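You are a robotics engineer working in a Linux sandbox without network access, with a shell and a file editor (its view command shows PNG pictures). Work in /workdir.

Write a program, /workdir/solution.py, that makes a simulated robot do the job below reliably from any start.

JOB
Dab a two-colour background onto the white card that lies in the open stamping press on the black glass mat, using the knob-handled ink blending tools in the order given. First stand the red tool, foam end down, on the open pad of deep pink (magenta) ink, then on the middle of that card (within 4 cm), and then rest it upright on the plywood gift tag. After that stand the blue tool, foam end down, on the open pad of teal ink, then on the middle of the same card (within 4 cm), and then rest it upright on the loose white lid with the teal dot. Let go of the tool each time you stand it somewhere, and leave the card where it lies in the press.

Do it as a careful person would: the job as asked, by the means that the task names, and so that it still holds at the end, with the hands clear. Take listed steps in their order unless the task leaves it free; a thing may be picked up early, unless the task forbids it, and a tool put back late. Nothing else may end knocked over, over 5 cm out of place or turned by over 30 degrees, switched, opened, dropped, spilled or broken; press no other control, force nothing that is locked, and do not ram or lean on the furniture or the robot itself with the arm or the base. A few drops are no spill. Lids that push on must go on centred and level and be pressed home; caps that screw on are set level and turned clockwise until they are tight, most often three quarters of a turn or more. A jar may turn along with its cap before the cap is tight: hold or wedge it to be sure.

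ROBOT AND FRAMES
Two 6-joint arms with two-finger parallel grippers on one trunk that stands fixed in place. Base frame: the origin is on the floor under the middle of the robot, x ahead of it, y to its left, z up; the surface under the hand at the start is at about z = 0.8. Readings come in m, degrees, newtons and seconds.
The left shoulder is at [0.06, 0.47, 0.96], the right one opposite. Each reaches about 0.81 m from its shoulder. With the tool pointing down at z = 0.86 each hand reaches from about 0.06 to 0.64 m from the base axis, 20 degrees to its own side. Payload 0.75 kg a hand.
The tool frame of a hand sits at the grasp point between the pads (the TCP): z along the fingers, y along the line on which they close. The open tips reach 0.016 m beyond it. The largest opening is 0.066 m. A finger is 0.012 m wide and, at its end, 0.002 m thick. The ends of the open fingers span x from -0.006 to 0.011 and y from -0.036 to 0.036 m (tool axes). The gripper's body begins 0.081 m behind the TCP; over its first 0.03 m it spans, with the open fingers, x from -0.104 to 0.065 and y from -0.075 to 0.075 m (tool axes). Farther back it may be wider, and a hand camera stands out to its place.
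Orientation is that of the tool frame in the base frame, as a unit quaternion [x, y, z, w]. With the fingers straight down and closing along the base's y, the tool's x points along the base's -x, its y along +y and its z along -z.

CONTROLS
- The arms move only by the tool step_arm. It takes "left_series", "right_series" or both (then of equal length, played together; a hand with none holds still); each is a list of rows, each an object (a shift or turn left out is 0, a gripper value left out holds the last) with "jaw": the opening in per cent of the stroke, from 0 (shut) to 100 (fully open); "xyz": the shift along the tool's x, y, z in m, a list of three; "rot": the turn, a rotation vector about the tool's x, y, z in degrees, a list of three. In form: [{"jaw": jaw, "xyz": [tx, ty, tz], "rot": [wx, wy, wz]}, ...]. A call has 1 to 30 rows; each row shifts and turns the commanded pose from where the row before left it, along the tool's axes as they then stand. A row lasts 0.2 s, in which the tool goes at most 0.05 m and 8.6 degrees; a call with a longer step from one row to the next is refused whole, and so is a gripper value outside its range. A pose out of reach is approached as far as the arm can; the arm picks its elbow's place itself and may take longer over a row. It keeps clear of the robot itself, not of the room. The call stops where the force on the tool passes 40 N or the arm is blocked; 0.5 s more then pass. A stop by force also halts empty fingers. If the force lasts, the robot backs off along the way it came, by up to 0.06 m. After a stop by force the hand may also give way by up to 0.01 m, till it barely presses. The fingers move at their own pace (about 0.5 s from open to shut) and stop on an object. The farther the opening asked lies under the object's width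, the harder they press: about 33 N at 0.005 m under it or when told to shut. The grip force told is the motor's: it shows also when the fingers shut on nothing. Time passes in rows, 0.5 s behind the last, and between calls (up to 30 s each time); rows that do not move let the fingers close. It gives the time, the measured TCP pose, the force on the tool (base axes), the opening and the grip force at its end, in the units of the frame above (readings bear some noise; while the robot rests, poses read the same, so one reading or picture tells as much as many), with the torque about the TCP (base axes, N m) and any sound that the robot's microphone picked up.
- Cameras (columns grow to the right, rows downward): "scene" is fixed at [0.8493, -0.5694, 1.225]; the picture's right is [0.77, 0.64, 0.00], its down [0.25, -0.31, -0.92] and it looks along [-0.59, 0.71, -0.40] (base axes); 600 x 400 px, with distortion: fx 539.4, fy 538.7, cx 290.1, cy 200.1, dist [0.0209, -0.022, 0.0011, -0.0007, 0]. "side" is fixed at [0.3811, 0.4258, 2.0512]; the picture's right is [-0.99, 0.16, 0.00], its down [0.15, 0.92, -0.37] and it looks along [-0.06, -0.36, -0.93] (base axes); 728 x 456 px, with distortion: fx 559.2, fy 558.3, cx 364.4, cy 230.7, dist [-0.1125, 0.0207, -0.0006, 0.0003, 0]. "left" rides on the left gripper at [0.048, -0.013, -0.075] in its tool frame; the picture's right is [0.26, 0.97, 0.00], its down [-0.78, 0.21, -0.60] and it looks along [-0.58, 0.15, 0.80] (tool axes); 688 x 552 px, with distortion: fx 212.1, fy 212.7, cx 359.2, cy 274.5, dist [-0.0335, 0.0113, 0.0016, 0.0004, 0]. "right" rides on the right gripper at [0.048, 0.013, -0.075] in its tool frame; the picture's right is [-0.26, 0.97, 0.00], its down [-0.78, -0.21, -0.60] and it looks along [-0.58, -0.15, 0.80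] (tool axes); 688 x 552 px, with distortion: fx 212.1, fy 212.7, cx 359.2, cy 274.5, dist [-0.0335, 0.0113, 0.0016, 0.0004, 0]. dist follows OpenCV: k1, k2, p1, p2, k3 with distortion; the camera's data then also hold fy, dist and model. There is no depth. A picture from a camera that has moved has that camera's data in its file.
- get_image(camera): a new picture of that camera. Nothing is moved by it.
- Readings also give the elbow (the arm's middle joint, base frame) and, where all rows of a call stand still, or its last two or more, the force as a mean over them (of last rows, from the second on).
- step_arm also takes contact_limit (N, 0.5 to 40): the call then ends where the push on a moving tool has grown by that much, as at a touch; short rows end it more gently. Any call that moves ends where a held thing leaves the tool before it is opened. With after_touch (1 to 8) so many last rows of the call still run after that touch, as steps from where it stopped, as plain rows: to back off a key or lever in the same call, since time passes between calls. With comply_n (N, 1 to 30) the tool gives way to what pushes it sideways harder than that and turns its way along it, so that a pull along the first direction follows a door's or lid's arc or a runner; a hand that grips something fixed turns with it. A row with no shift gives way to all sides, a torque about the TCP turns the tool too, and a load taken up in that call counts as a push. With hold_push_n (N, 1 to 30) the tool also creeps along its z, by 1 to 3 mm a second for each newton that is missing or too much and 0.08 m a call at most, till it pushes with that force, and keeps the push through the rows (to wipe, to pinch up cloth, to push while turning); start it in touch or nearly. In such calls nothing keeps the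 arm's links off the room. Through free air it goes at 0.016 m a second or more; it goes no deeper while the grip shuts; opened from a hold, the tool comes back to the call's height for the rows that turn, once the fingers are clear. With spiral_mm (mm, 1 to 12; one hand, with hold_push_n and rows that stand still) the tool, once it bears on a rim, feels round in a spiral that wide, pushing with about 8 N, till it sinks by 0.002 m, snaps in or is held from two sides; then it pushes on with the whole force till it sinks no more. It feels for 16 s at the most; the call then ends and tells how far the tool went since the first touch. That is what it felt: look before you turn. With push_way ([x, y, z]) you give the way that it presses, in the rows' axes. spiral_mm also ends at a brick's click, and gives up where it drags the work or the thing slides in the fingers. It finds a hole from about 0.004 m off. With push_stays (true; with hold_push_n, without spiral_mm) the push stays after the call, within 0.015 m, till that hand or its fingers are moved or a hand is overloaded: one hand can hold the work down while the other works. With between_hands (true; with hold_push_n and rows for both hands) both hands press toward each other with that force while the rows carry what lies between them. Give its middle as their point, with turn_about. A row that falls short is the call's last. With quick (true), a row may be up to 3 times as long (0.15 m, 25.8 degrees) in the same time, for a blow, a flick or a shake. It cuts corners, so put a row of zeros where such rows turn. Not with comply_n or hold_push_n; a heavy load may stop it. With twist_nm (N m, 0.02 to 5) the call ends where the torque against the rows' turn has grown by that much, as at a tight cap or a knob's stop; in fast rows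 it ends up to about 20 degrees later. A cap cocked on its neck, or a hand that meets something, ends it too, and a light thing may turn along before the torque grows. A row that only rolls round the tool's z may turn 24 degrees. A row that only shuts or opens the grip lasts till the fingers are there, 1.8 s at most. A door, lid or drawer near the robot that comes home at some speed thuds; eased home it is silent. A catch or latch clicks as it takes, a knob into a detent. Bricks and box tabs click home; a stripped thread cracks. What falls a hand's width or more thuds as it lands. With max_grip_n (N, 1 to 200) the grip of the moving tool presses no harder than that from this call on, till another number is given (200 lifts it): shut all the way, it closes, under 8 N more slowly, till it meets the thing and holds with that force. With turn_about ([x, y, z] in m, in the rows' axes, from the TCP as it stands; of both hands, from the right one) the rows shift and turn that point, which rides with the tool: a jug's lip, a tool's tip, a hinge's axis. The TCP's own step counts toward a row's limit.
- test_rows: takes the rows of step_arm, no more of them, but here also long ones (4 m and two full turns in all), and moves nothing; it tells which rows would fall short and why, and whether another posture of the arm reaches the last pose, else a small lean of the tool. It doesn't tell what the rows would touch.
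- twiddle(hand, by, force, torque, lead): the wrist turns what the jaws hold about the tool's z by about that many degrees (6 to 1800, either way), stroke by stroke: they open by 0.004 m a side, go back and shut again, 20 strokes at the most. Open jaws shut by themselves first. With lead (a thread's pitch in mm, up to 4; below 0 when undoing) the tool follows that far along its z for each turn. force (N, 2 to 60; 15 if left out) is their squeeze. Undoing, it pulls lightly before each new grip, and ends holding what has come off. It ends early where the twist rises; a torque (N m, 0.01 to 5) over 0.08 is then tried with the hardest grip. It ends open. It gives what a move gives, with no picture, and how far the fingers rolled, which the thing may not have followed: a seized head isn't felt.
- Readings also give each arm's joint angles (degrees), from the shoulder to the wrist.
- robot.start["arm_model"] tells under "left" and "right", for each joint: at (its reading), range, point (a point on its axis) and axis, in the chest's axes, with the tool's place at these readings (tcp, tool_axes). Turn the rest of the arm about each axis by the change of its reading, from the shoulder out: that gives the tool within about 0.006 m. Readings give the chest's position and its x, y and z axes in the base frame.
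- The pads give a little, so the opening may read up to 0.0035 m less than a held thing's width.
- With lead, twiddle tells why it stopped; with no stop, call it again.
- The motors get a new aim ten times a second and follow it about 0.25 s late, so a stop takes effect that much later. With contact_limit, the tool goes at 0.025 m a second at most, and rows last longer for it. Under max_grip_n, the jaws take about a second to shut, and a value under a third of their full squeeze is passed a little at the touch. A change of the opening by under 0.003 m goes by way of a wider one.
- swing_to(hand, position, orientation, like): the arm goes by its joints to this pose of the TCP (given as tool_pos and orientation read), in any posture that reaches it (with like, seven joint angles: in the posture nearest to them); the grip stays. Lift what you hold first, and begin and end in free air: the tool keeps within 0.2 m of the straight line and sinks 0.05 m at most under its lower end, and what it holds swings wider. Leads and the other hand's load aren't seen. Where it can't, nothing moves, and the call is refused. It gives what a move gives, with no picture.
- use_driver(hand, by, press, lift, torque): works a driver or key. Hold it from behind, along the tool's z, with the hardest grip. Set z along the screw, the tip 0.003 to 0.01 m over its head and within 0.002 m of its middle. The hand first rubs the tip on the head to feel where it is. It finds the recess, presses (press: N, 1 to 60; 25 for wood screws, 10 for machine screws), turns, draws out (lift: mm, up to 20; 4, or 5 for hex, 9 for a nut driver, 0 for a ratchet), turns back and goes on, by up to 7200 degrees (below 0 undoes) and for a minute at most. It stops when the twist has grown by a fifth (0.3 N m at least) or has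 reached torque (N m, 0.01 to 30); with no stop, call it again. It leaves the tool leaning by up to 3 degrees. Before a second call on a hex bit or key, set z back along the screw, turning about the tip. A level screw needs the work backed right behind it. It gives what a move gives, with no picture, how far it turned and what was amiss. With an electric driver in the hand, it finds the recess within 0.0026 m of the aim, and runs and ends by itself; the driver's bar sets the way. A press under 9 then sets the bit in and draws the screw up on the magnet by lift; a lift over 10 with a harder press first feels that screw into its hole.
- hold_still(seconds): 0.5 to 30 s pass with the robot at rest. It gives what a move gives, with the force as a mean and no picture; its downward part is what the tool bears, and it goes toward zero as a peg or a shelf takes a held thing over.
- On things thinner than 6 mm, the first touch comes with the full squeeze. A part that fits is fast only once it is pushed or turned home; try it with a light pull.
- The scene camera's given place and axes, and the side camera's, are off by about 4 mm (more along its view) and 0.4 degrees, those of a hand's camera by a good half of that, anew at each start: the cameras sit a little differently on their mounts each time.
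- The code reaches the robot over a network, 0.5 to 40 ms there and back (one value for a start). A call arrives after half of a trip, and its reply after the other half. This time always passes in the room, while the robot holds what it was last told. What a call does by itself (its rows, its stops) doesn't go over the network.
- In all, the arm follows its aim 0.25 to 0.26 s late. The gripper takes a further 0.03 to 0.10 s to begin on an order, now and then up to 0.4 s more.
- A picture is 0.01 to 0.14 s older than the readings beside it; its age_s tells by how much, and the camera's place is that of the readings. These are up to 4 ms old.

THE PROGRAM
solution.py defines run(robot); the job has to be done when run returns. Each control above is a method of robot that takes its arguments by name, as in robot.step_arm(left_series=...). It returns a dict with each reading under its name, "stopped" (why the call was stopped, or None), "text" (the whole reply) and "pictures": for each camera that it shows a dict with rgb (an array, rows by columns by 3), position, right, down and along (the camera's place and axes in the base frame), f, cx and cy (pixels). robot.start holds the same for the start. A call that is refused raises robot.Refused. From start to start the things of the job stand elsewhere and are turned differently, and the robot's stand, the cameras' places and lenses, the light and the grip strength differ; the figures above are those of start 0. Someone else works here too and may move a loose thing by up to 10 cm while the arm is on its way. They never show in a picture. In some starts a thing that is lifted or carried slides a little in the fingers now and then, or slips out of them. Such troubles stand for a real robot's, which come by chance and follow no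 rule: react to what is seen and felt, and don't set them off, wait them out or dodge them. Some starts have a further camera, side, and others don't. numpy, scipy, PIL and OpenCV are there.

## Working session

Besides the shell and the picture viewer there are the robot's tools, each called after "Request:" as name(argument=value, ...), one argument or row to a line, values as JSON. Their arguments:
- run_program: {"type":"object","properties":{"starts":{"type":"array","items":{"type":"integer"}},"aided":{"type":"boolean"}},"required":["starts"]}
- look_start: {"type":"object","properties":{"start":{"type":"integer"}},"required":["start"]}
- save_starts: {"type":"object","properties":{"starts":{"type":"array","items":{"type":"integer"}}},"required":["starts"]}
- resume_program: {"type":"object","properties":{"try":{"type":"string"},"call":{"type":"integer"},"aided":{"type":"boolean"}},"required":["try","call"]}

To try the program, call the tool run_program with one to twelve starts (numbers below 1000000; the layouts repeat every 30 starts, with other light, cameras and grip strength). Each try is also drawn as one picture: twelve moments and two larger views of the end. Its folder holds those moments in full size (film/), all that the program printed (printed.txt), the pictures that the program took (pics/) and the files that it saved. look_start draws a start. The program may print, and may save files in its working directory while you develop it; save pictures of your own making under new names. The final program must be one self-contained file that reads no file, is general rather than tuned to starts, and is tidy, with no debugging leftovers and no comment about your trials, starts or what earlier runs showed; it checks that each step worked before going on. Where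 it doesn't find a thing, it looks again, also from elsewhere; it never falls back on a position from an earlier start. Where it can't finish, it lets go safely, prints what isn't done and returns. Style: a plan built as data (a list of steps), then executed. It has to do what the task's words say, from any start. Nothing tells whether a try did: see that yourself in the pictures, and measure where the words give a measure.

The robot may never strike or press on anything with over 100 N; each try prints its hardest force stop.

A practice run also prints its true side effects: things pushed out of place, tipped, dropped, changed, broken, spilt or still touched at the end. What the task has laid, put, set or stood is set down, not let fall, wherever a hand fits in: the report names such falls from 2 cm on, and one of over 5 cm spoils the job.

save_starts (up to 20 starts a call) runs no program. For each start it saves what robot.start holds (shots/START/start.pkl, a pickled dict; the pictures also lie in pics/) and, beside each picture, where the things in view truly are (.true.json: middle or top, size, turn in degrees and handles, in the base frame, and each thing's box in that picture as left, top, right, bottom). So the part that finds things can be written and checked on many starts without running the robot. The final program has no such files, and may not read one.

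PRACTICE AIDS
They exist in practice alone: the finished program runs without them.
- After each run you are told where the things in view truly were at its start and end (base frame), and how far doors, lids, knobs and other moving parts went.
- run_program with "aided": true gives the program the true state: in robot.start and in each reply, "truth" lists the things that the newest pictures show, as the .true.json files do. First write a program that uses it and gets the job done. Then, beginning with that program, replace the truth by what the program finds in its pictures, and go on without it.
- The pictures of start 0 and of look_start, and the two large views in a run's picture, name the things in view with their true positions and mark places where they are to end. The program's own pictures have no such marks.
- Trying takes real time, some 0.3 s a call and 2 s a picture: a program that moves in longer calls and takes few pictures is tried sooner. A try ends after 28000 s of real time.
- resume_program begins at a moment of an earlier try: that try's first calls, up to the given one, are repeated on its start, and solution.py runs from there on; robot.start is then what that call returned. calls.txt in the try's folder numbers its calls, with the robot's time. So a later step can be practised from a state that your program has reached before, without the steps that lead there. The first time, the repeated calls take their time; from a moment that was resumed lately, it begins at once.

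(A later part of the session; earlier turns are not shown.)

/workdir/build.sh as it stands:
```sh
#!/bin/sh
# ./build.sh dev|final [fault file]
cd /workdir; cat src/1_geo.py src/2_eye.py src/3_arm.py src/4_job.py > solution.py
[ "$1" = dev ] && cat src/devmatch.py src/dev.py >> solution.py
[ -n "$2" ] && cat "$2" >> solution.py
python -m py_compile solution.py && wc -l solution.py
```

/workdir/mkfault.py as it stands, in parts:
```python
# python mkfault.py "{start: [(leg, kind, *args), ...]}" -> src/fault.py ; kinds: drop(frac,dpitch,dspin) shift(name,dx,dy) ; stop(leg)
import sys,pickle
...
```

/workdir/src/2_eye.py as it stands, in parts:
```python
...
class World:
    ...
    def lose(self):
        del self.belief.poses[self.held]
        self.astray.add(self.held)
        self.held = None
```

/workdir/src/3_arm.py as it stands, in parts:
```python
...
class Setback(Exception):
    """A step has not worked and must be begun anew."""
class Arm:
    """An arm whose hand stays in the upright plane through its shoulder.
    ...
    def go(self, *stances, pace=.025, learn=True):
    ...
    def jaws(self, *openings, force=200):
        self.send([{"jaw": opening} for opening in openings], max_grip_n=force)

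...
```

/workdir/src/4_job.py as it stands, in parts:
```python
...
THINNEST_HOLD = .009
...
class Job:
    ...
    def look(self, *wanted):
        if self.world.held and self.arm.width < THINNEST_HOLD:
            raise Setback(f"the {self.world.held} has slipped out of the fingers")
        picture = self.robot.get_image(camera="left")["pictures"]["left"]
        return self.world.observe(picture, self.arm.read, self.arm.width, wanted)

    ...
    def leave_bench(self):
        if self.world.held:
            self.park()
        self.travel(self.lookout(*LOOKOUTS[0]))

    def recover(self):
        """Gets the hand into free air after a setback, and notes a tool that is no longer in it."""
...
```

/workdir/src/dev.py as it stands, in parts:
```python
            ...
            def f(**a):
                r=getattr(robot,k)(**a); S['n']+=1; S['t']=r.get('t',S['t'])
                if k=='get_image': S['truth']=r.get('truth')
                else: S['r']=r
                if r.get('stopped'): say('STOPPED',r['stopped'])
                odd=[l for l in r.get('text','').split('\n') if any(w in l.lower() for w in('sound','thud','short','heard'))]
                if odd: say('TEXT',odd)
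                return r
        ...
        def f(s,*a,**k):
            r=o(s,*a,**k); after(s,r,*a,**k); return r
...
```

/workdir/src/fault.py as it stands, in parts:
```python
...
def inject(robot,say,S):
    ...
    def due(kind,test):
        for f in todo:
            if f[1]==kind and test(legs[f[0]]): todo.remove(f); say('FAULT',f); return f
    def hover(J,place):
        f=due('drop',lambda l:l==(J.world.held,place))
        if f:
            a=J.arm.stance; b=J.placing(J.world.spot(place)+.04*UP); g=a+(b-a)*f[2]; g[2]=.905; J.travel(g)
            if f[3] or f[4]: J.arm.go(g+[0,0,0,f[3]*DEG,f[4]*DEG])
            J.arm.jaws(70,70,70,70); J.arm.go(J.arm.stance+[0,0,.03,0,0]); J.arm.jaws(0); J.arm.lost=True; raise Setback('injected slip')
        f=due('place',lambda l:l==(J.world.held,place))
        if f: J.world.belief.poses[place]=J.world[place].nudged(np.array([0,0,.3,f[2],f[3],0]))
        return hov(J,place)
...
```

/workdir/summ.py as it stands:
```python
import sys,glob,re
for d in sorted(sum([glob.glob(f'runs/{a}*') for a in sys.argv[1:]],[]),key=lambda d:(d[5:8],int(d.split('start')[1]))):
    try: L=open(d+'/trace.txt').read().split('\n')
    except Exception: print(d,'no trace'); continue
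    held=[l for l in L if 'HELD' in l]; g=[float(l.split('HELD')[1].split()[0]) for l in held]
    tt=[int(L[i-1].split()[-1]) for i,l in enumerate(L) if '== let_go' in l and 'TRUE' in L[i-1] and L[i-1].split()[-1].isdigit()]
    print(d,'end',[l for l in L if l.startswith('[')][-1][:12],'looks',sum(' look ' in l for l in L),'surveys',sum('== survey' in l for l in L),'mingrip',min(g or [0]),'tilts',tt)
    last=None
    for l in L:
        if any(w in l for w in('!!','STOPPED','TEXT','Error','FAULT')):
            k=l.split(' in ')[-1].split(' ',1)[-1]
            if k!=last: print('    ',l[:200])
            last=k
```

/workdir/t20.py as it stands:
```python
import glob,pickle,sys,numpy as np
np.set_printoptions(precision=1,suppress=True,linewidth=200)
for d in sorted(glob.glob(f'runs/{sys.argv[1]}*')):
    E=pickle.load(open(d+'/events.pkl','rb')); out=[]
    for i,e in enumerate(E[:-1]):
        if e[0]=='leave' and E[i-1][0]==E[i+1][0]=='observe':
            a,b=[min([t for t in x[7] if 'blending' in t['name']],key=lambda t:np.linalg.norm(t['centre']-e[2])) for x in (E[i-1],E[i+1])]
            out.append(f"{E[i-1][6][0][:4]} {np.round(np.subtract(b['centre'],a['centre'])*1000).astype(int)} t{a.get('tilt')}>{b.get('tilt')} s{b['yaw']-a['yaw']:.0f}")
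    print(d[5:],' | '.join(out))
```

Request:
run_program(
  starts=[3,9,10,4],
  aided=true,
)

```text
start 3: the program ran to its end; ended at 200 s after 152 calls; force stops 0; side effects: none; picture: runs/025_start3/film.png
truly, at the start (base frame, m): ink blending tool middle [0.463, 0.176, 0.835], turned 142.0 degrees; pink ink pad middle [0.415, 0.06, 0.809], turned -90.0 degrees; card panel middle [0.667, 0.184, 0.81], its own corners [[0.596, 0.237, 0.81], [0.598, 0.128, 0.81], [0.739, 0.131, 0.81], [0.737, 0.24, 0.81]], 100% lying open; plywood gift tag middle [0.408, -0.04, 0.801], turned -70.0 degrees; ink blending tool middle [0.328, 0.229, 0.835], turned -64.0 degrees; teal ink pad middle [0.273, 0.07, 0.809], turned -90.0 degrees; teal ink pad lid middle [0.3, -0.08, 0.806], turned -90.0 degrees; grey ink pad lid middle [0.529, -0.072, 0.82], turned 2.0 degrees; grey ink pad middle [0.529, -0.072, 0.814], turned 2.0 degrees; masking tape strip middle [0.642, 0.076, 0.813], turned -90.0 degrees; background stamp middle [0.67, -0.063, 0.817], turned -89.0 degrees; stamping press lid middle [0.699, -0.046, 0.812], turned to 181.0 degrees (shut 0.0, open 181.0); foam pad middle [0.699, -0.055, 0.807], its own corners [[0.586, 0.023, 0.807], [0.594, -0.143, 0.806], [0.812, -0.132, 0.807], [0.804, 0.033, 0.807]], 100% lying open; glass craft mat middle [0.708, 0.106, 0.802], turned -90.0 degrees; lilac ink pad middle [0.659, 0.346, 0.814], turned -105.0 degrees; scrap paper sheet middle [0.698, 0.162, 0.809], its own corners [[0.589, 0.244, 0.809], [0.59, 0.079, 0.809], [0.807, 0.08, 0.809], [0.806, 0.246, 0.809]], 100% lying open
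truly, at the end (base frame, m): ink blending tool middle [0.408, -0.041, 0.838], turned 110.0 degrees; pink ink pad middle [0.415, 0.06, 0.809], turned -90.0 degrees; card panel middle [0.668, 0.184, 0.81], its own corners [[0.596, 0.237, 0.81], [0.598, 0.128, 0.81], [0.739, 0.132, 0.81], [0.737, 0.241, 0.81]], 100% lying open; plywood gift tag middle [0.408, -0.04, 0.801], turned -70.0 degrees; ink blending tool middle [0.299, -0.081, 0.848], turned -94.0 degrees; teal ink pad middle [0.273, 0.07, 0.809], turned -89.0 degrees; teal ink pad lid middle [0.3, -0.08, 0.806], turned -90.0 degrees; grey ink pad lid middle [0.529, -0.072, 0.82], turned 2.0 degrees; cleaning cloth middle [0.405, -0.674, 0.803], its own corners [[0.296, -0.577, 0.803], [0.305, -0.772, 0.803], [0.502, -0.764, 0.806], [0.493, -0.57, 0.803]], 100% lying open; grey ink pad middle [0.529, -0.072, 0.814], turned 2.0 degrees; masking tape strip middle [0.642, 0.076, 0.813], turned -90.0 degrees; scrap paper sheet middle [0.698, 0.163, 0.809], its own corners [[0.589, 0.245, 0.809], [0.59, 0.079, 0.809], [0.807, 0.08, 0.809], [0.806, 0.246, 0.809]], 100% lying open; stamping press middle [0.698, 0.16, 0.812], turned -90.0 degrees; lilac ink pad middle [0.659, 0.346, 0.814], turned -105.0 degrees; glass craft mat middle [0.708, 0.107, 0.802], turned -90.0 degrees
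truly, parts that move: stamping press lid turns from 0 (shut) to 181 (open) degrees: 181 at the start, 181 to 181 on the way, 181 at the end

start 9: the program ran to its end; ended at 202 s after 154 calls; force stops 0; side effects: none; picture: runs/025_start9/film.png
truly, at the start (base frame, m): ink blending tool middle [0.446, 0.145, 0.835], turned -80.0 degrees; pink ink pad middle [0.416, 0.045, 0.809], turned -170.0 degrees; card panel middle [0.667, 0.184, 0.81], its own corners [[0.596, 0.236, 0.81], [0.598, 0.127, 0.81], [0.739, 0.131, 0.81], [0.737, 0.24, 0.81]], 100% lying open; plywood gift tag middle [0.41, -0.06, 0.801], turned -90.0 degrees; ink blending tool middle [0.265, 0.186, 0.835], turned -122.0 degrees; teal ink pad middle [0.289, 0.04, 0.809], turned -9.0 degrees; teal ink pad lid middle [0.3, -0.08, 0.806], turned -90.0 degrees; grey ink pad lid middle [0.529, -0.072, 0.82], turned 2.0 degrees; lilac ink pad middle [0.659, 0.346, 0.814], turned -105.0 degrees; grey ink pad middle [0.529, -0.072, 0.814], turned 2.0 degrees; masking tape strip middle [0.642, 0.076, 0.813], turned -90.0 degrees; stamping press middle [0.698, 0.16, 0.812], turned -90.0 degrees; scrap paper sheet middle [0.698, 0.162, 0.809], its own corners [[0.589, 0.244, 0.809], [0.59, 0.079, 0.809], [0.807, 0.08, 0.809], [0.806, 0.245, 0.809]], 100% lying open; glass craft mat middle [0.708, 0.106, 0.802], turned -90.0 degrees
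truly, at the end (base frame, m): ink blending tool middle [0.41, -0.061, 0.838], turned -85.0 degrees; pink ink pad middle [0.416, 0.045, 0.809], turned -170.0 degrees; card panel middle [0.668, 0.184, 0.81], its own corners [[0.596, 0.237, 0.81], [0.598, 0.128, 0.81], [0.739, 0.131, 0.81], [0.737, 0.24, 0.81]], 100% lying open; plywood gift tag middle [0.41, -0.06, 0.801], turned -90.0 degrees; ink blending tool middle [0.301, -0.081, 0.848], turned -129.0 degrees; teal ink pad middle [0.289, 0.04, 0.809], turned -9.0 degrees; teal ink pad lid middle [0.3, -0.08, 0.806], turned -90.0 degrees; grey ink pad lid middle [0.529, -0.072, 0.82], turned 2.0 degrees; cleaning cloth middle [0.405, -0.674, 0.803], its own corners [[0.296, -0.577, 0.803], [0.305, -0.772, 0.803], [0.501, -0.764, 0.806], [0.493, -0.57, 0.803]], 100% lying open; grey ink pad middle [0.529, -0.072, 0.814], turned 2.0 degrees; masking tape strip middle [0.642, 0.076, 0.813], turned -90.0 degrees; stamping press middle [0.698, 0.16, 0.812], turned -90.0 degrees; scrap paper sheet middle [0.698, 0.163, 0.809], its own corners [[0.589, 0.245, 0.809], [0.59, 0.079, 0.809], [0.807, 0.08, 0.809], [0.806, 0.246, 0.809]], 100% lying open; lilac ink pad middle [0.659, 0.346, 0.814], turned -105.0 degrees; glass craft mat middle [0.708, 0.106, 0.802], turned -90.0 degrees
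truly, parts that move: stamping press lid turns from 0 (shut) to 181 (open) degrees: 181 at the start, 181 to 181 on the way, 181 at the end

start 10: the program ran to its end; ended at 233 s after 172 calls; force stops 0; side effects: none; picture: runs/025_start10/film.png
truly, at the start (base frame, m): ink blending tool middle [0.462, 0.216, 0.835], turned 7.0 degrees; pink ink pad middle [0.418, 0.086, 0.809], turned -83.0 degrees; card panel middle [0.667, 0.234, 0.81], its own corners [[0.596, 0.286, 0.81], [0.598, 0.177, 0.81], [0.739, 0.181, 0.81], [0.737, 0.29, 0.81]], 100% lying open; plywood gift tag middle [0.413, -0.004, 0.801], turned -102.0 degrees; ink blending tool middle [0.298, 0.22, 0.835], turned 136.0 degrees; teal ink pad middle [0.275, 0.108, 0.809], turned -172.0 degrees; teal ink pad lid middle [0.3, -0.03, 0.806], turned -90.0 degrees; grey ink pad lid middle [0.529, -0.022, 0.82], turned 2.0 degrees; grey ink pad middle [0.529, -0.022, 0.814], turned 2.0 degrees; background stamp middle [0.67, -0.014, 0.817], turned -89.0 degrees; masking tape strip middle [0.642, 0.126, 0.813], turned -90.0 degrees; stamping press lid middle [0.699, 0.004, 0.812], turned to 181.0 degrees (shut 0.0, open 181.0); foam pad middle [0.699, -0.005, 0.807], its own corners [[0.586, 0.073, 0.807], [0.594, -0.093, 0.806], [0.812, -0.083, 0.807], [0.804, 0.083, 0.807]], 100% lying open; spare card panel middle [0.62, -0.3, 0.8], its own corners [[0.553, -0.243, 0.8], [0.547, -0.35, 0.8], [0.687, -0.358, 0.8], [0.693, -0.25, 0.8]], 100% lying open; lilac ink pad middle [0.659, 0.396, 0.814], turned -105.0 degrees; stamping press middle [0.698, 0.21, 0.812], turned -90.0 degrees
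truly, at the end (base frame, m): ink blending tool middle [0.414, -0.005, 0.838], turned -33.0 degrees; pink ink pad middle [0.418, 0.086, 0.809], turned -83.0 degrees; card panel middle [0.667, 0.233, 0.81], its own corners [[0.596, 0.286, 0.81], [0.598, 0.177, 0.81], [0.739, 0.18, 0.81], [0.737, 0.289, 0.81]], 100% lying open; plywood gift tag middle [0.413, -0.004, 0.801], turned -102.0 degrees; ink blending tool middle [0.302, -0.032, 0.848], turned 118.0 degrees; teal ink pad middle [0.271, 0.109, 0.809], turned -173.0 degrees; teal ink pad lid middle [0.3, -0.03, 0.806], turned -90.0 degrees; grey ink pad lid middle [0.529, -0.022, 0.82], turned 2.0 degrees; grey ink pad middle [0.529, -0.022, 0.814], turned 2.0 degrees; cleaning cloth middle [0.405, -0.624, 0.803], its own corners [[0.296, -0.527, 0.803], [0.305, -0.722, 0.803], [0.501, -0.714, 0.806], [0.493, -0.52, 0.803]], 100% lying open; masking tape strip middle [0.642, 0.126, 0.813], turned -90.0 degrees; scrap paper sheet middle [0.698, 0.212, 0.809], its own corners [[0.589, 0.294, 0.809], [0.589, 0.129, 0.809], [0.807, 0.129, 0.809], [0.806, 0.295, 0.809]], 100% lying open; stamping press middle [0.698, 0.21, 0.812], turned -90.0 degrees; glass craft mat middle [0.708, 0.156, 0.802], turned -90.0 degrees; background stamp middle [0.67, -0.014, 0.817], turned -89.0 degrees; lilac ink pad middle [0.659, 0.396, 0.814], turned -105.0 degrees
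truly, parts that move: stamping press lid turns from 0 (shut) to 181 (open) degrees: 181 at the start, 181 to 181 on the way, 181 at the end

start 4: the program ran to its end; ended at 193 s after 147 calls; force stops 0; side effects: none; picture: runs/025_start4/film.png
truly, at the start (base frame, m): ink blending tool middle [0.455, 0.194, 0.835], turned 94.0 degrees; pink ink pad middle [0.441, 0.099, 0.809], turned -5.0 degrees; card panel middle [0.667, 0.184, 0.81], its own corners [[0.596, 0.237, 0.81], [0.598, 0.128, 0.81], [0.739, 0.131, 0.81], [0.737, 0.24, 0.81]], 100% lying open; plywood gift tag middle [0.447, -0.058, 0.801], turned -92.0 degrees; ink blending tool middle [0.33, 0.258, 0.835], turned 28.0 degrees; teal ink pad middle [0.276, 0.055, 0.809], turned 70.0 degrees; teal ink pad lid middle [0.3, -0.08, 0.806], turned -90.0 degrees; grey ink pad lid middle [0.529, -0.072, 0.82], turned 2.0 degrees; grey ink pad middle [0.529, -0.072, 0.814], turned 2.0 degrees; lilac ink pad middle [0.659, 0.346, 0.814], turned -105.0 degrees; stamping press middle [0.698, 0.16, 0.812], turned -90.0 degrees; scrap paper sheet middle [0.698, 0.162, 0.809], its own corners [[0.589, 0.244, 0.809], [0.59, 0.079, 0.809], [0.807, 0.08, 0.809], [0.806, 0.246, 0.809]], 100% lying open; masking tape strip middle [0.642, 0.076, 0.813], turned -90.0 degrees
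truly, at the end (base frame, m): ink blending tool middle [0.449, -0.061, 0.838], turned 83.0 degrees; pink ink pad middle [0.441, 0.099, 0.809], turned -5.0 degrees; card panel middle [0.667, 0.184, 0.81], its own corners [[0.595, 0.237, 0.81], [0.598, 0.128, 0.81], [0.739, 0.132, 0.81], [0.736, 0.241, 0.81]], 100% lying open; plywood gift tag middle [0.447, -0.058, 0.801], turned -92.0 degrees; ink blending tool middle [0.301, -0.083, 0.848], turned 3.0 degrees; teal ink pad middle [0.276, 0.055, 0.809], turned 69.0 degrees; teal ink pad lid middle [0.3, -0.08, 0.806], turned -90.0 degrees; grey ink pad lid middle [0.529, -0.072, 0.82], turned 2.0 degrees; cleaning cloth middle [0.405, -0.674, 0.803], its own corners [[0.296, -0.577, 0.803], [0.305, -0.772, 0.803], [0.502, -0.764, 0.806], [0.493, -0.57, 0.803]], 100% lying open; grey ink pad middle [0.529, -0.072, 0.814], turned 2.0 degrees; masking tape strip middle [0.642, 0.076, 0.813], turned -90.0 degrees; scrap paper sheet middle [0.698, 0.162, 0.809], its own corners [[0.589, 0.245, 0.809], [0.59, 0.079, 0.809], [0.807, 0.08, 0.809], [0.806, 0.246, 0.809]], 100% lying open; stamping press middle [0.698, 0.16, 0.812], turned -90.0 degrees; lilac ink pad middle [0.659, 0.346, 0.814], turned -105.0 degrees; glass craft mat middle [0.708, 0.107, 0.802], turned -90.0 degrees
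truly, parts that move: stamping press lid turns from 0 (shut) to 181 (open) degrees: 181 at the start, 181 to 181 on the way, 181 at the end
```

```bash
cd /workdir && python summ.py 025; python t20.py 025; grep -h "jaws\|release" runs/025_start4/trace.txt | cut -c1-150 | head -12; sed -n '/FAULT/,+45p' runs/025_start10/trace.txt | cut -c1-220
```

```text
runs/025_start3 end [152 199.8]  looks 58 surveys 3 mingrip 0.87 tilts [0]
     [  8  13.9] FAULT (0, 'tool', 0.06, 0.06)
     [ 19  29.0] FAULT (0, 'place', -0.08, 0.04)
     [ 66  84.8] FAULT (2, 'place', -0.06, -0.07)
runs/025_start4 end [147 193.3]  looks 56 surveys 3 mingrip 0.77 tilts [0]
runs/025_start9 end [154 202.1]  looks 58 surveys 3 mingrip 0.91 tilts [0]
     [ 74  94.7] FAULT (3, 'tool', -0.06, 0.06)
     [ 85 111.4] FAULT (3, 'place', 0.07, 0.06)
     [130 167.2] FAULT (5, 'place', -0.05, -0.08)
runs/025_start10 end [172 232.7]  looks 63 surveys 4 mingrip 0.84 tilts [1, 2, 0]
     [ 37  48.1] FAULT (1, 'drop', 1.0, 8, 25)
     [ 42  59.1] !! Setback in stand injected slip
025_start10 pink [ 1  1 -1] t1>0 s0 | card [ 0 -1  1] t0>0 s-1 | tag [ 0  1 -1] t1>0 s0 | teal [-1  1 -1] t2>0 s0 | card [0 0 1] t1>0 s-1 | lid [1 0 0] t0>0 s0
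025_start3 pink [ 0 -1 -1] t1>0 s-1 | card [ 0 -7  1] t0>1 s2 | tag [-1  1 -1] t2>0 s0 | teal [-1  0 -1] t1>0 s1 | card [ 2 -3  0] t3>0 s0 | lid [-1  0  0] t0>0 s0
025_start4 pink [ 0  1 -1] t1>0 s0 | card [ 1 -3  1] t1>0 s2 | tag [ 1 -1 -1] t2>0 s0 | teal [0 0 0] t0>0 s0 | card [-3 -5  0] t2>0 s-6 | lid [ 0 -1  0] t0>0 s0
025_start9 pink [-1 -1  0] t0>0 s0 | card [ 1 -2  1] t1>0 s0 | tag [-1  0 -1] t1>0 s0 | teal [ 0  0 -1] t1>0 s0 | card [ 0 -3  1] t3>0 s1 | lid [-1 -1  0] t0>0 s0
[ 13  19.8] jaws (50, 42, 35, 0) 0.0194 32.7 jump [ 1.4 -1.   0.1] F [-9.0, 6.0, 2.1]
[ 24  31.6] jaws (0, 0, 0) 0.0204 3.5 jump [-0.2  0.4 -0.2] F [-5.1, 6.5, -2.4]
[ 25  33.1] jaws (42, 60, 100) 0.066 0.0 jump [ 0.7 -0.4  0.5] F [-1.0, 2.1, -1.8]
[ 25  33.1] release () 0.066 0.0 jump [ 0.9 -0.5  0.8] F [-1.0, 2.1, -1.8]
[ 34  44.9] jaws (50, 42, 35, 0) 0.0197 32.7 jump [ 1.4 -0.9  0.3] F [-8.0, 9.7, 2.1]
[ 52  67.8] jaws (0, 0, 0) 0.0207 3.8 jump [0.  0.2 0. ] F [4.9, -2.9, -3.9]
[ 53  69.5] jaws (42, 60, 100) 0.0656 0.1 jump [ 0.  -0.2  0.6] F [10.7, -4.8, -1.1]
[ 53  69.5] release () 0.0656 0.1 jump [-0.1 -0.3  0.6] F [10.7, -4.8, -1.1]
[ 62  80.6] jaws (50, 42, 35, 0) 0.0197 33.1 jump [ 0.9 -0.8  0.5] F [-1.7, 0.8, 4.3]
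[ 74  95.6] jaws (0, 0, 0) 0.0207 3.3 jump [ 1.  -0.6  1.9] F [10.4, -13.8, 1.3]
[ 75  97.2] jaws (42, 60, 100) 0.066 0.0 jump [-1.   0.7 -0.8] F [-10.8, 13.9, -2.7]
[ 75  97.2] release () 0.066 0.0 jump [-0.2 -0.5  1.2] F [-10.8, 13.9, -2.7]
[ 37  48.1] FAULT (1, 'drop', 1.0, 8, 25)
[ 38  52.9] go [0.729, 0.216, 0.905] [44.5  3.2] err [-0.3 -0.2  2.1] [0.1 0.2] e 32 F [-33.6, 12.5, -2.4] w 0.0198
[ 39  54.7] go [0.729, 0.216, 0.905] [52.5 28.2] err [-0.5  0.2 -0.5] [-0.1 -0.4] e 44 F [30.9, -12.2, -3.7] w 0.0198
[ 40  56.2] jaws (70, 70, 70, 70) 0.0458 0.2 jump [0.1 1.2 0.6] F [30.6, -10.7, -2.9]
[ 41  57.7] go [0.729, 0.217, 0.935] [52.5 28.5] err [-0.4 -1.7  0. ] [-0.  -0.5] e 42 F [-4.2, 1.4, -9.5] w 0.0458
[ 42  59.1] jaws (0,) 0.0 25.4 jump [ 0.9 -0.2  3.5] F [2.3, -1.3, -7.6]
[ 42  59.1] !! Setback in stand injected slip
[ 42  59.1] == recover
[ 43  60.5] jaws (100, 100) 0.0656 0.1 jump [0.2 0.1 1. ] F [13.1, -4.4, -4.9]
[ 45  63.0] go [0.73, 0.216, 0.97] [52.9 27.9] err [-1.   0.1  0.8] [-0.1  0. ] e 39 F [-2.3, 0.0, -9.3] w 0.0656
[ 46  63.0] look [-1.9 -1.3  2.2] [4.4 2.7 4.3] card*0.86/0.3   CARD [26.5 12.6]
[ 46  63.0] == stand red tool card
[ 46  63.0] == pick_up red tool card
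[ 46  63.0] == survey red tool
[ 47  67.8] go [0.357, 0.173, 1.04] [5. 0.] err [ 1.  -1.6 -2.6] [-0.2 -0.1] e 72 F [12.5, -12.0, 3.4] w 0.0656
[ 48  67.8] look [-4.3  2.  -1.2] [-2.3 -1.7  1.9] pink*0.99/1.0 teal*0.87/1.0 lid*1.00/0.7 card*0.78/0.4 blue*0.98/1.0 tag*1.00/0.7   CARD [26.5 12.6]
[ 49  70.2] go [0.413, 0.116, 1.04] [30.  0.] err [-0.3 -1.6 -2.7] [-0.4  0.2] e 77 F [3.1, -2.6, 7.9] w 0.0656
[ 50  70.2] look [-3.6  1.4 -0.5] [-1.1 -0.1  4.7] pink*1.00/0.8 lid*1.00/0.4 card*0.73/1.0 tag*1.00/1.0   CARD [26.1 12.8]
[ 51  73.2] go [0.263, 0.013, 1.02] [12.  0.] err [ 0.3 -1.1  2.9] [ 0.6 -0.3] e 60 F [-8.3, 21.0, -8.7] w 0.0656
[ 52  73.2] look [-4.1  2.5 -0.6] [-5.2  0.8  3.1] pink*1.00/1.0 teal*0.98/0.6 lid*1.00/1.0 card*0.89/0.4 tag*1.00/1.0   CARD [26.4 11.8]
[ 53  76.8] go [0.293, 0.237, 1.05] [0. 0.] err [-0.6  0.1 -1.1] [-0.   0.2] e 87 F [9.2, -11.3, 3.2] w 0.0656
[ 54  76.8] look [-4.5  2.1 -0.6] [-3.2 -2.4  0.7] pink*1.00/1.0 teal*1.00/0.8 card*0.98/0.5 blue*1.00/1.0 tag*0.99/1.0   CARD [26.4 11.6]
[ 55  80.5] go [0.318, -0.016, 1.02] [35.  0.] err [-0.3 -0.1  0.4] [-0.  -0.2] e 72 F [-6.0, 12.5, -3.6] w 0.0656
[ 56  80.5] look [-2.9  2.3  0.3] [0.9 0.2 5.9] pink*0.97/0.4 lid*1.00/0.5 tag*1.00/1.0   
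[ 57  84.6] go [0.558, 0.237, 1.02] [40.  0.] err [ 0.6 -1.2 -1.1] [0.3 0.2] e 78 F [-16.6, 7.5, -3.5] w 0.0656
[ 58  84.6] look [-3.  -0.2  0.6] [3.6 0.4 0.9] card*0.91/1.0 red *0.86/1.0  FOUND red tool CARD [-19.8  21.2]
[ 59  87.6] go [0.685, 0.259, 0.921] [48.8  3.6] err [-0.6  0.7  3.4] [-0.1 -0.2] e 63 F [-21.5, 6.0, 0.7] w 0.0656
[ 60  87.6] look [-2.3 -0.9  2.3] [4.  3.4 3.8] card*1.00/0.4 red *0.96/1.0   CARD [-27.   22.7]
[ 61  90.1] go [0.725, 0.239, 0.882] [48.4  2.6] err [0.5 0.7 1.6] [-0.2  0.1] e 45 F [-28.0, 10.7, 1.1] w 0.0656
[ 62  90.1] look [-2.3 -0.5  1.9] [4.1 4.2 5.4] card*0.97/0.4 red *1.00/1.0   CARD [-30.3  23.3]
[ 63  92.1] go [0.744, 0.232, 0.864] [48.7  2.8] err [-1.6  0.5 -2.2] [-0.3 -0.1] e 37 F [-29.4, 11.3, 3.6] w 0.0656
[ 64  92.1] look [-2.5 -0.3  1.7] [5.4 4.2 4.8] card*1.00/0.4 red *0.98/1.0   CARD [-30.9  23.2]
[ 65  93.9] jaws (50, 42, 35, 0) 0.0198 33.1 jump [ 1. -1.  1.] F [-14.9, 4.6, 2.7]
[ 66  95.6] go [0.744, 0.231, 0.888] [48.7  2.7] err [ 1.2 -1.1  3.5] [ 0.4 -0.1] e 35 F [-4.2, 1.9, -10.1] w 0.0198
[ 67  95.6] look [-2.4 -0.5  1.6] [6.1 3.3 4.9] card*1.00/0.2 HELD 0.97 knob [ 1.1 -0.6 -3.6] axis 51 tilt [-0.  -0.8] footz 0.8383 TRUE z 0.8385 tilt 1  CARD [-30.1  23.2]
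[ 67  95.6] == hover card
[ 68  99.7] go [0.582, 0.258, 0.905] [49.3  1.5] err [ 1.3 -1.2  3.9] [ 0.2 -0.1] e 92 F [16.2, -7.4, -5.5] w 0.0198
[ 69  99.7] look [-2.2 -0.3  2.5] [3.8 6.2 4.1] card*0.93/0.9 HELD 0.97 knob [ 0.8 -0.5 -2.2] axis 51 tilt [ 0.7 -0.6] footz 0.8545 TRUE z 0.8555 tilt 1  CARD [-30.3  23.6]
[ 70 102.4] go [0.667, 0.223, 0.878] [50.3  1.2] err [-1.8 -0.7 -3.9] [0.  0.1] e 68 F [5.1, -2.7, 5.5] w 0.0198
[ 71 102.4] look [-2.4 -0.   2.2] [6.6 6.9 4.6] card*0.91/0.5 HELD 1.00 knob [ 1.  -0.7 -2.2] axis 51 tilt [-0.3  0.6] footz 0.8206 TRUE z 0.8215 tilt 1  CARD [-30.2  22.8]
[ 72 104.2] go [0.664, 0.221, 0.869] [49.9  1.8] err [-0.2  0.1 -1.2] [-0.2 -0.1] e 68 F [-18.0, 9.7, 2.6] w 0.0198
[ 73 105.7] go [0.664, 0.221, 0.86] [49.9  1.8] err [ 0.  -0.3  2.5] [-0.1 -0.1] e 68 F [-1.4, 0.9, 6.2] w 0.0198
[ 74 107.2] go [0.664, 0.221, 0.856] [49.9  1.8] err [ 0.7 -2.   6.1] [0.6 0. ] e 68 F [1.0, -0.4, 8.4] w 0.0198
[ 75 107.2] look [-2.4  0.1  2.2] [6.9 7.  4.5] card*0.89/0.5 HELD 1.00 knob [ 0.6 -0.6 -2.2] axis 51 tilt [-0.3  0.1] footz 0.8083 TRUE z 0.8095 tilt 0  CARD [-30.2  20.7]
[ 75 107.2] == let_go
[ 77 109.3] jaws (0, 0, 0) 0.0208 3.3 jump [0.5 0.1 0.6] F [-2.1, 1.8, -1.0]
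```

```bash
cd /workdir && python - <<'E'
p='src/4_job.py'; s=open(p).read()
a='''        if self.world.held and self.arm.width < THINNEST_HOLD:
            self.world.lose()
'''
b='''        if self.world.held:
            self.arm.jaws(0)
            if self.arm.width < THINNEST_HOLD:
                self.world.lose()
'''
assert s.count(a)==1
open(p,'w').write(s.replace(a,b))
s=open('mkfault.py').read()
a="        f=due('place',"
b='''        f=due('slip',lambda l:l==(J.world.held,place))
        if f:
            send=Arm.send
            def cut(A,rows,**k):
                Arm.send=send; n=max(2,int(len(rows)*f[2])); rows=rows[:n+2]; rows[n-1]=dict(rows[n-1],jaw=48)
                send(A,rows); A.lost=True; A.go(A.stance+[0,0,.02,0,0]); A.jaws(0); raise Setback('injected slip')
            Arm.send=cut
'''
open('mkfault.py','w').write(s.replace(a,b+a,1))
E
python mkfault.py "{1:[(1,'slip',.5),(2,'stop')], 5:[(2,'slip',.55),(3,'stop')], 8:[(0,'slip',.6),(1,'stop')], 11:[(4,'slip',.4),(5,'stop')], 13:[(5,'slip',.7)], 15:[(1,'slip',.8),(2,'slip',.3),(3,'stop')]}" && ./build.sh dev src/fault.py
```

```text
1095 solution.py
```

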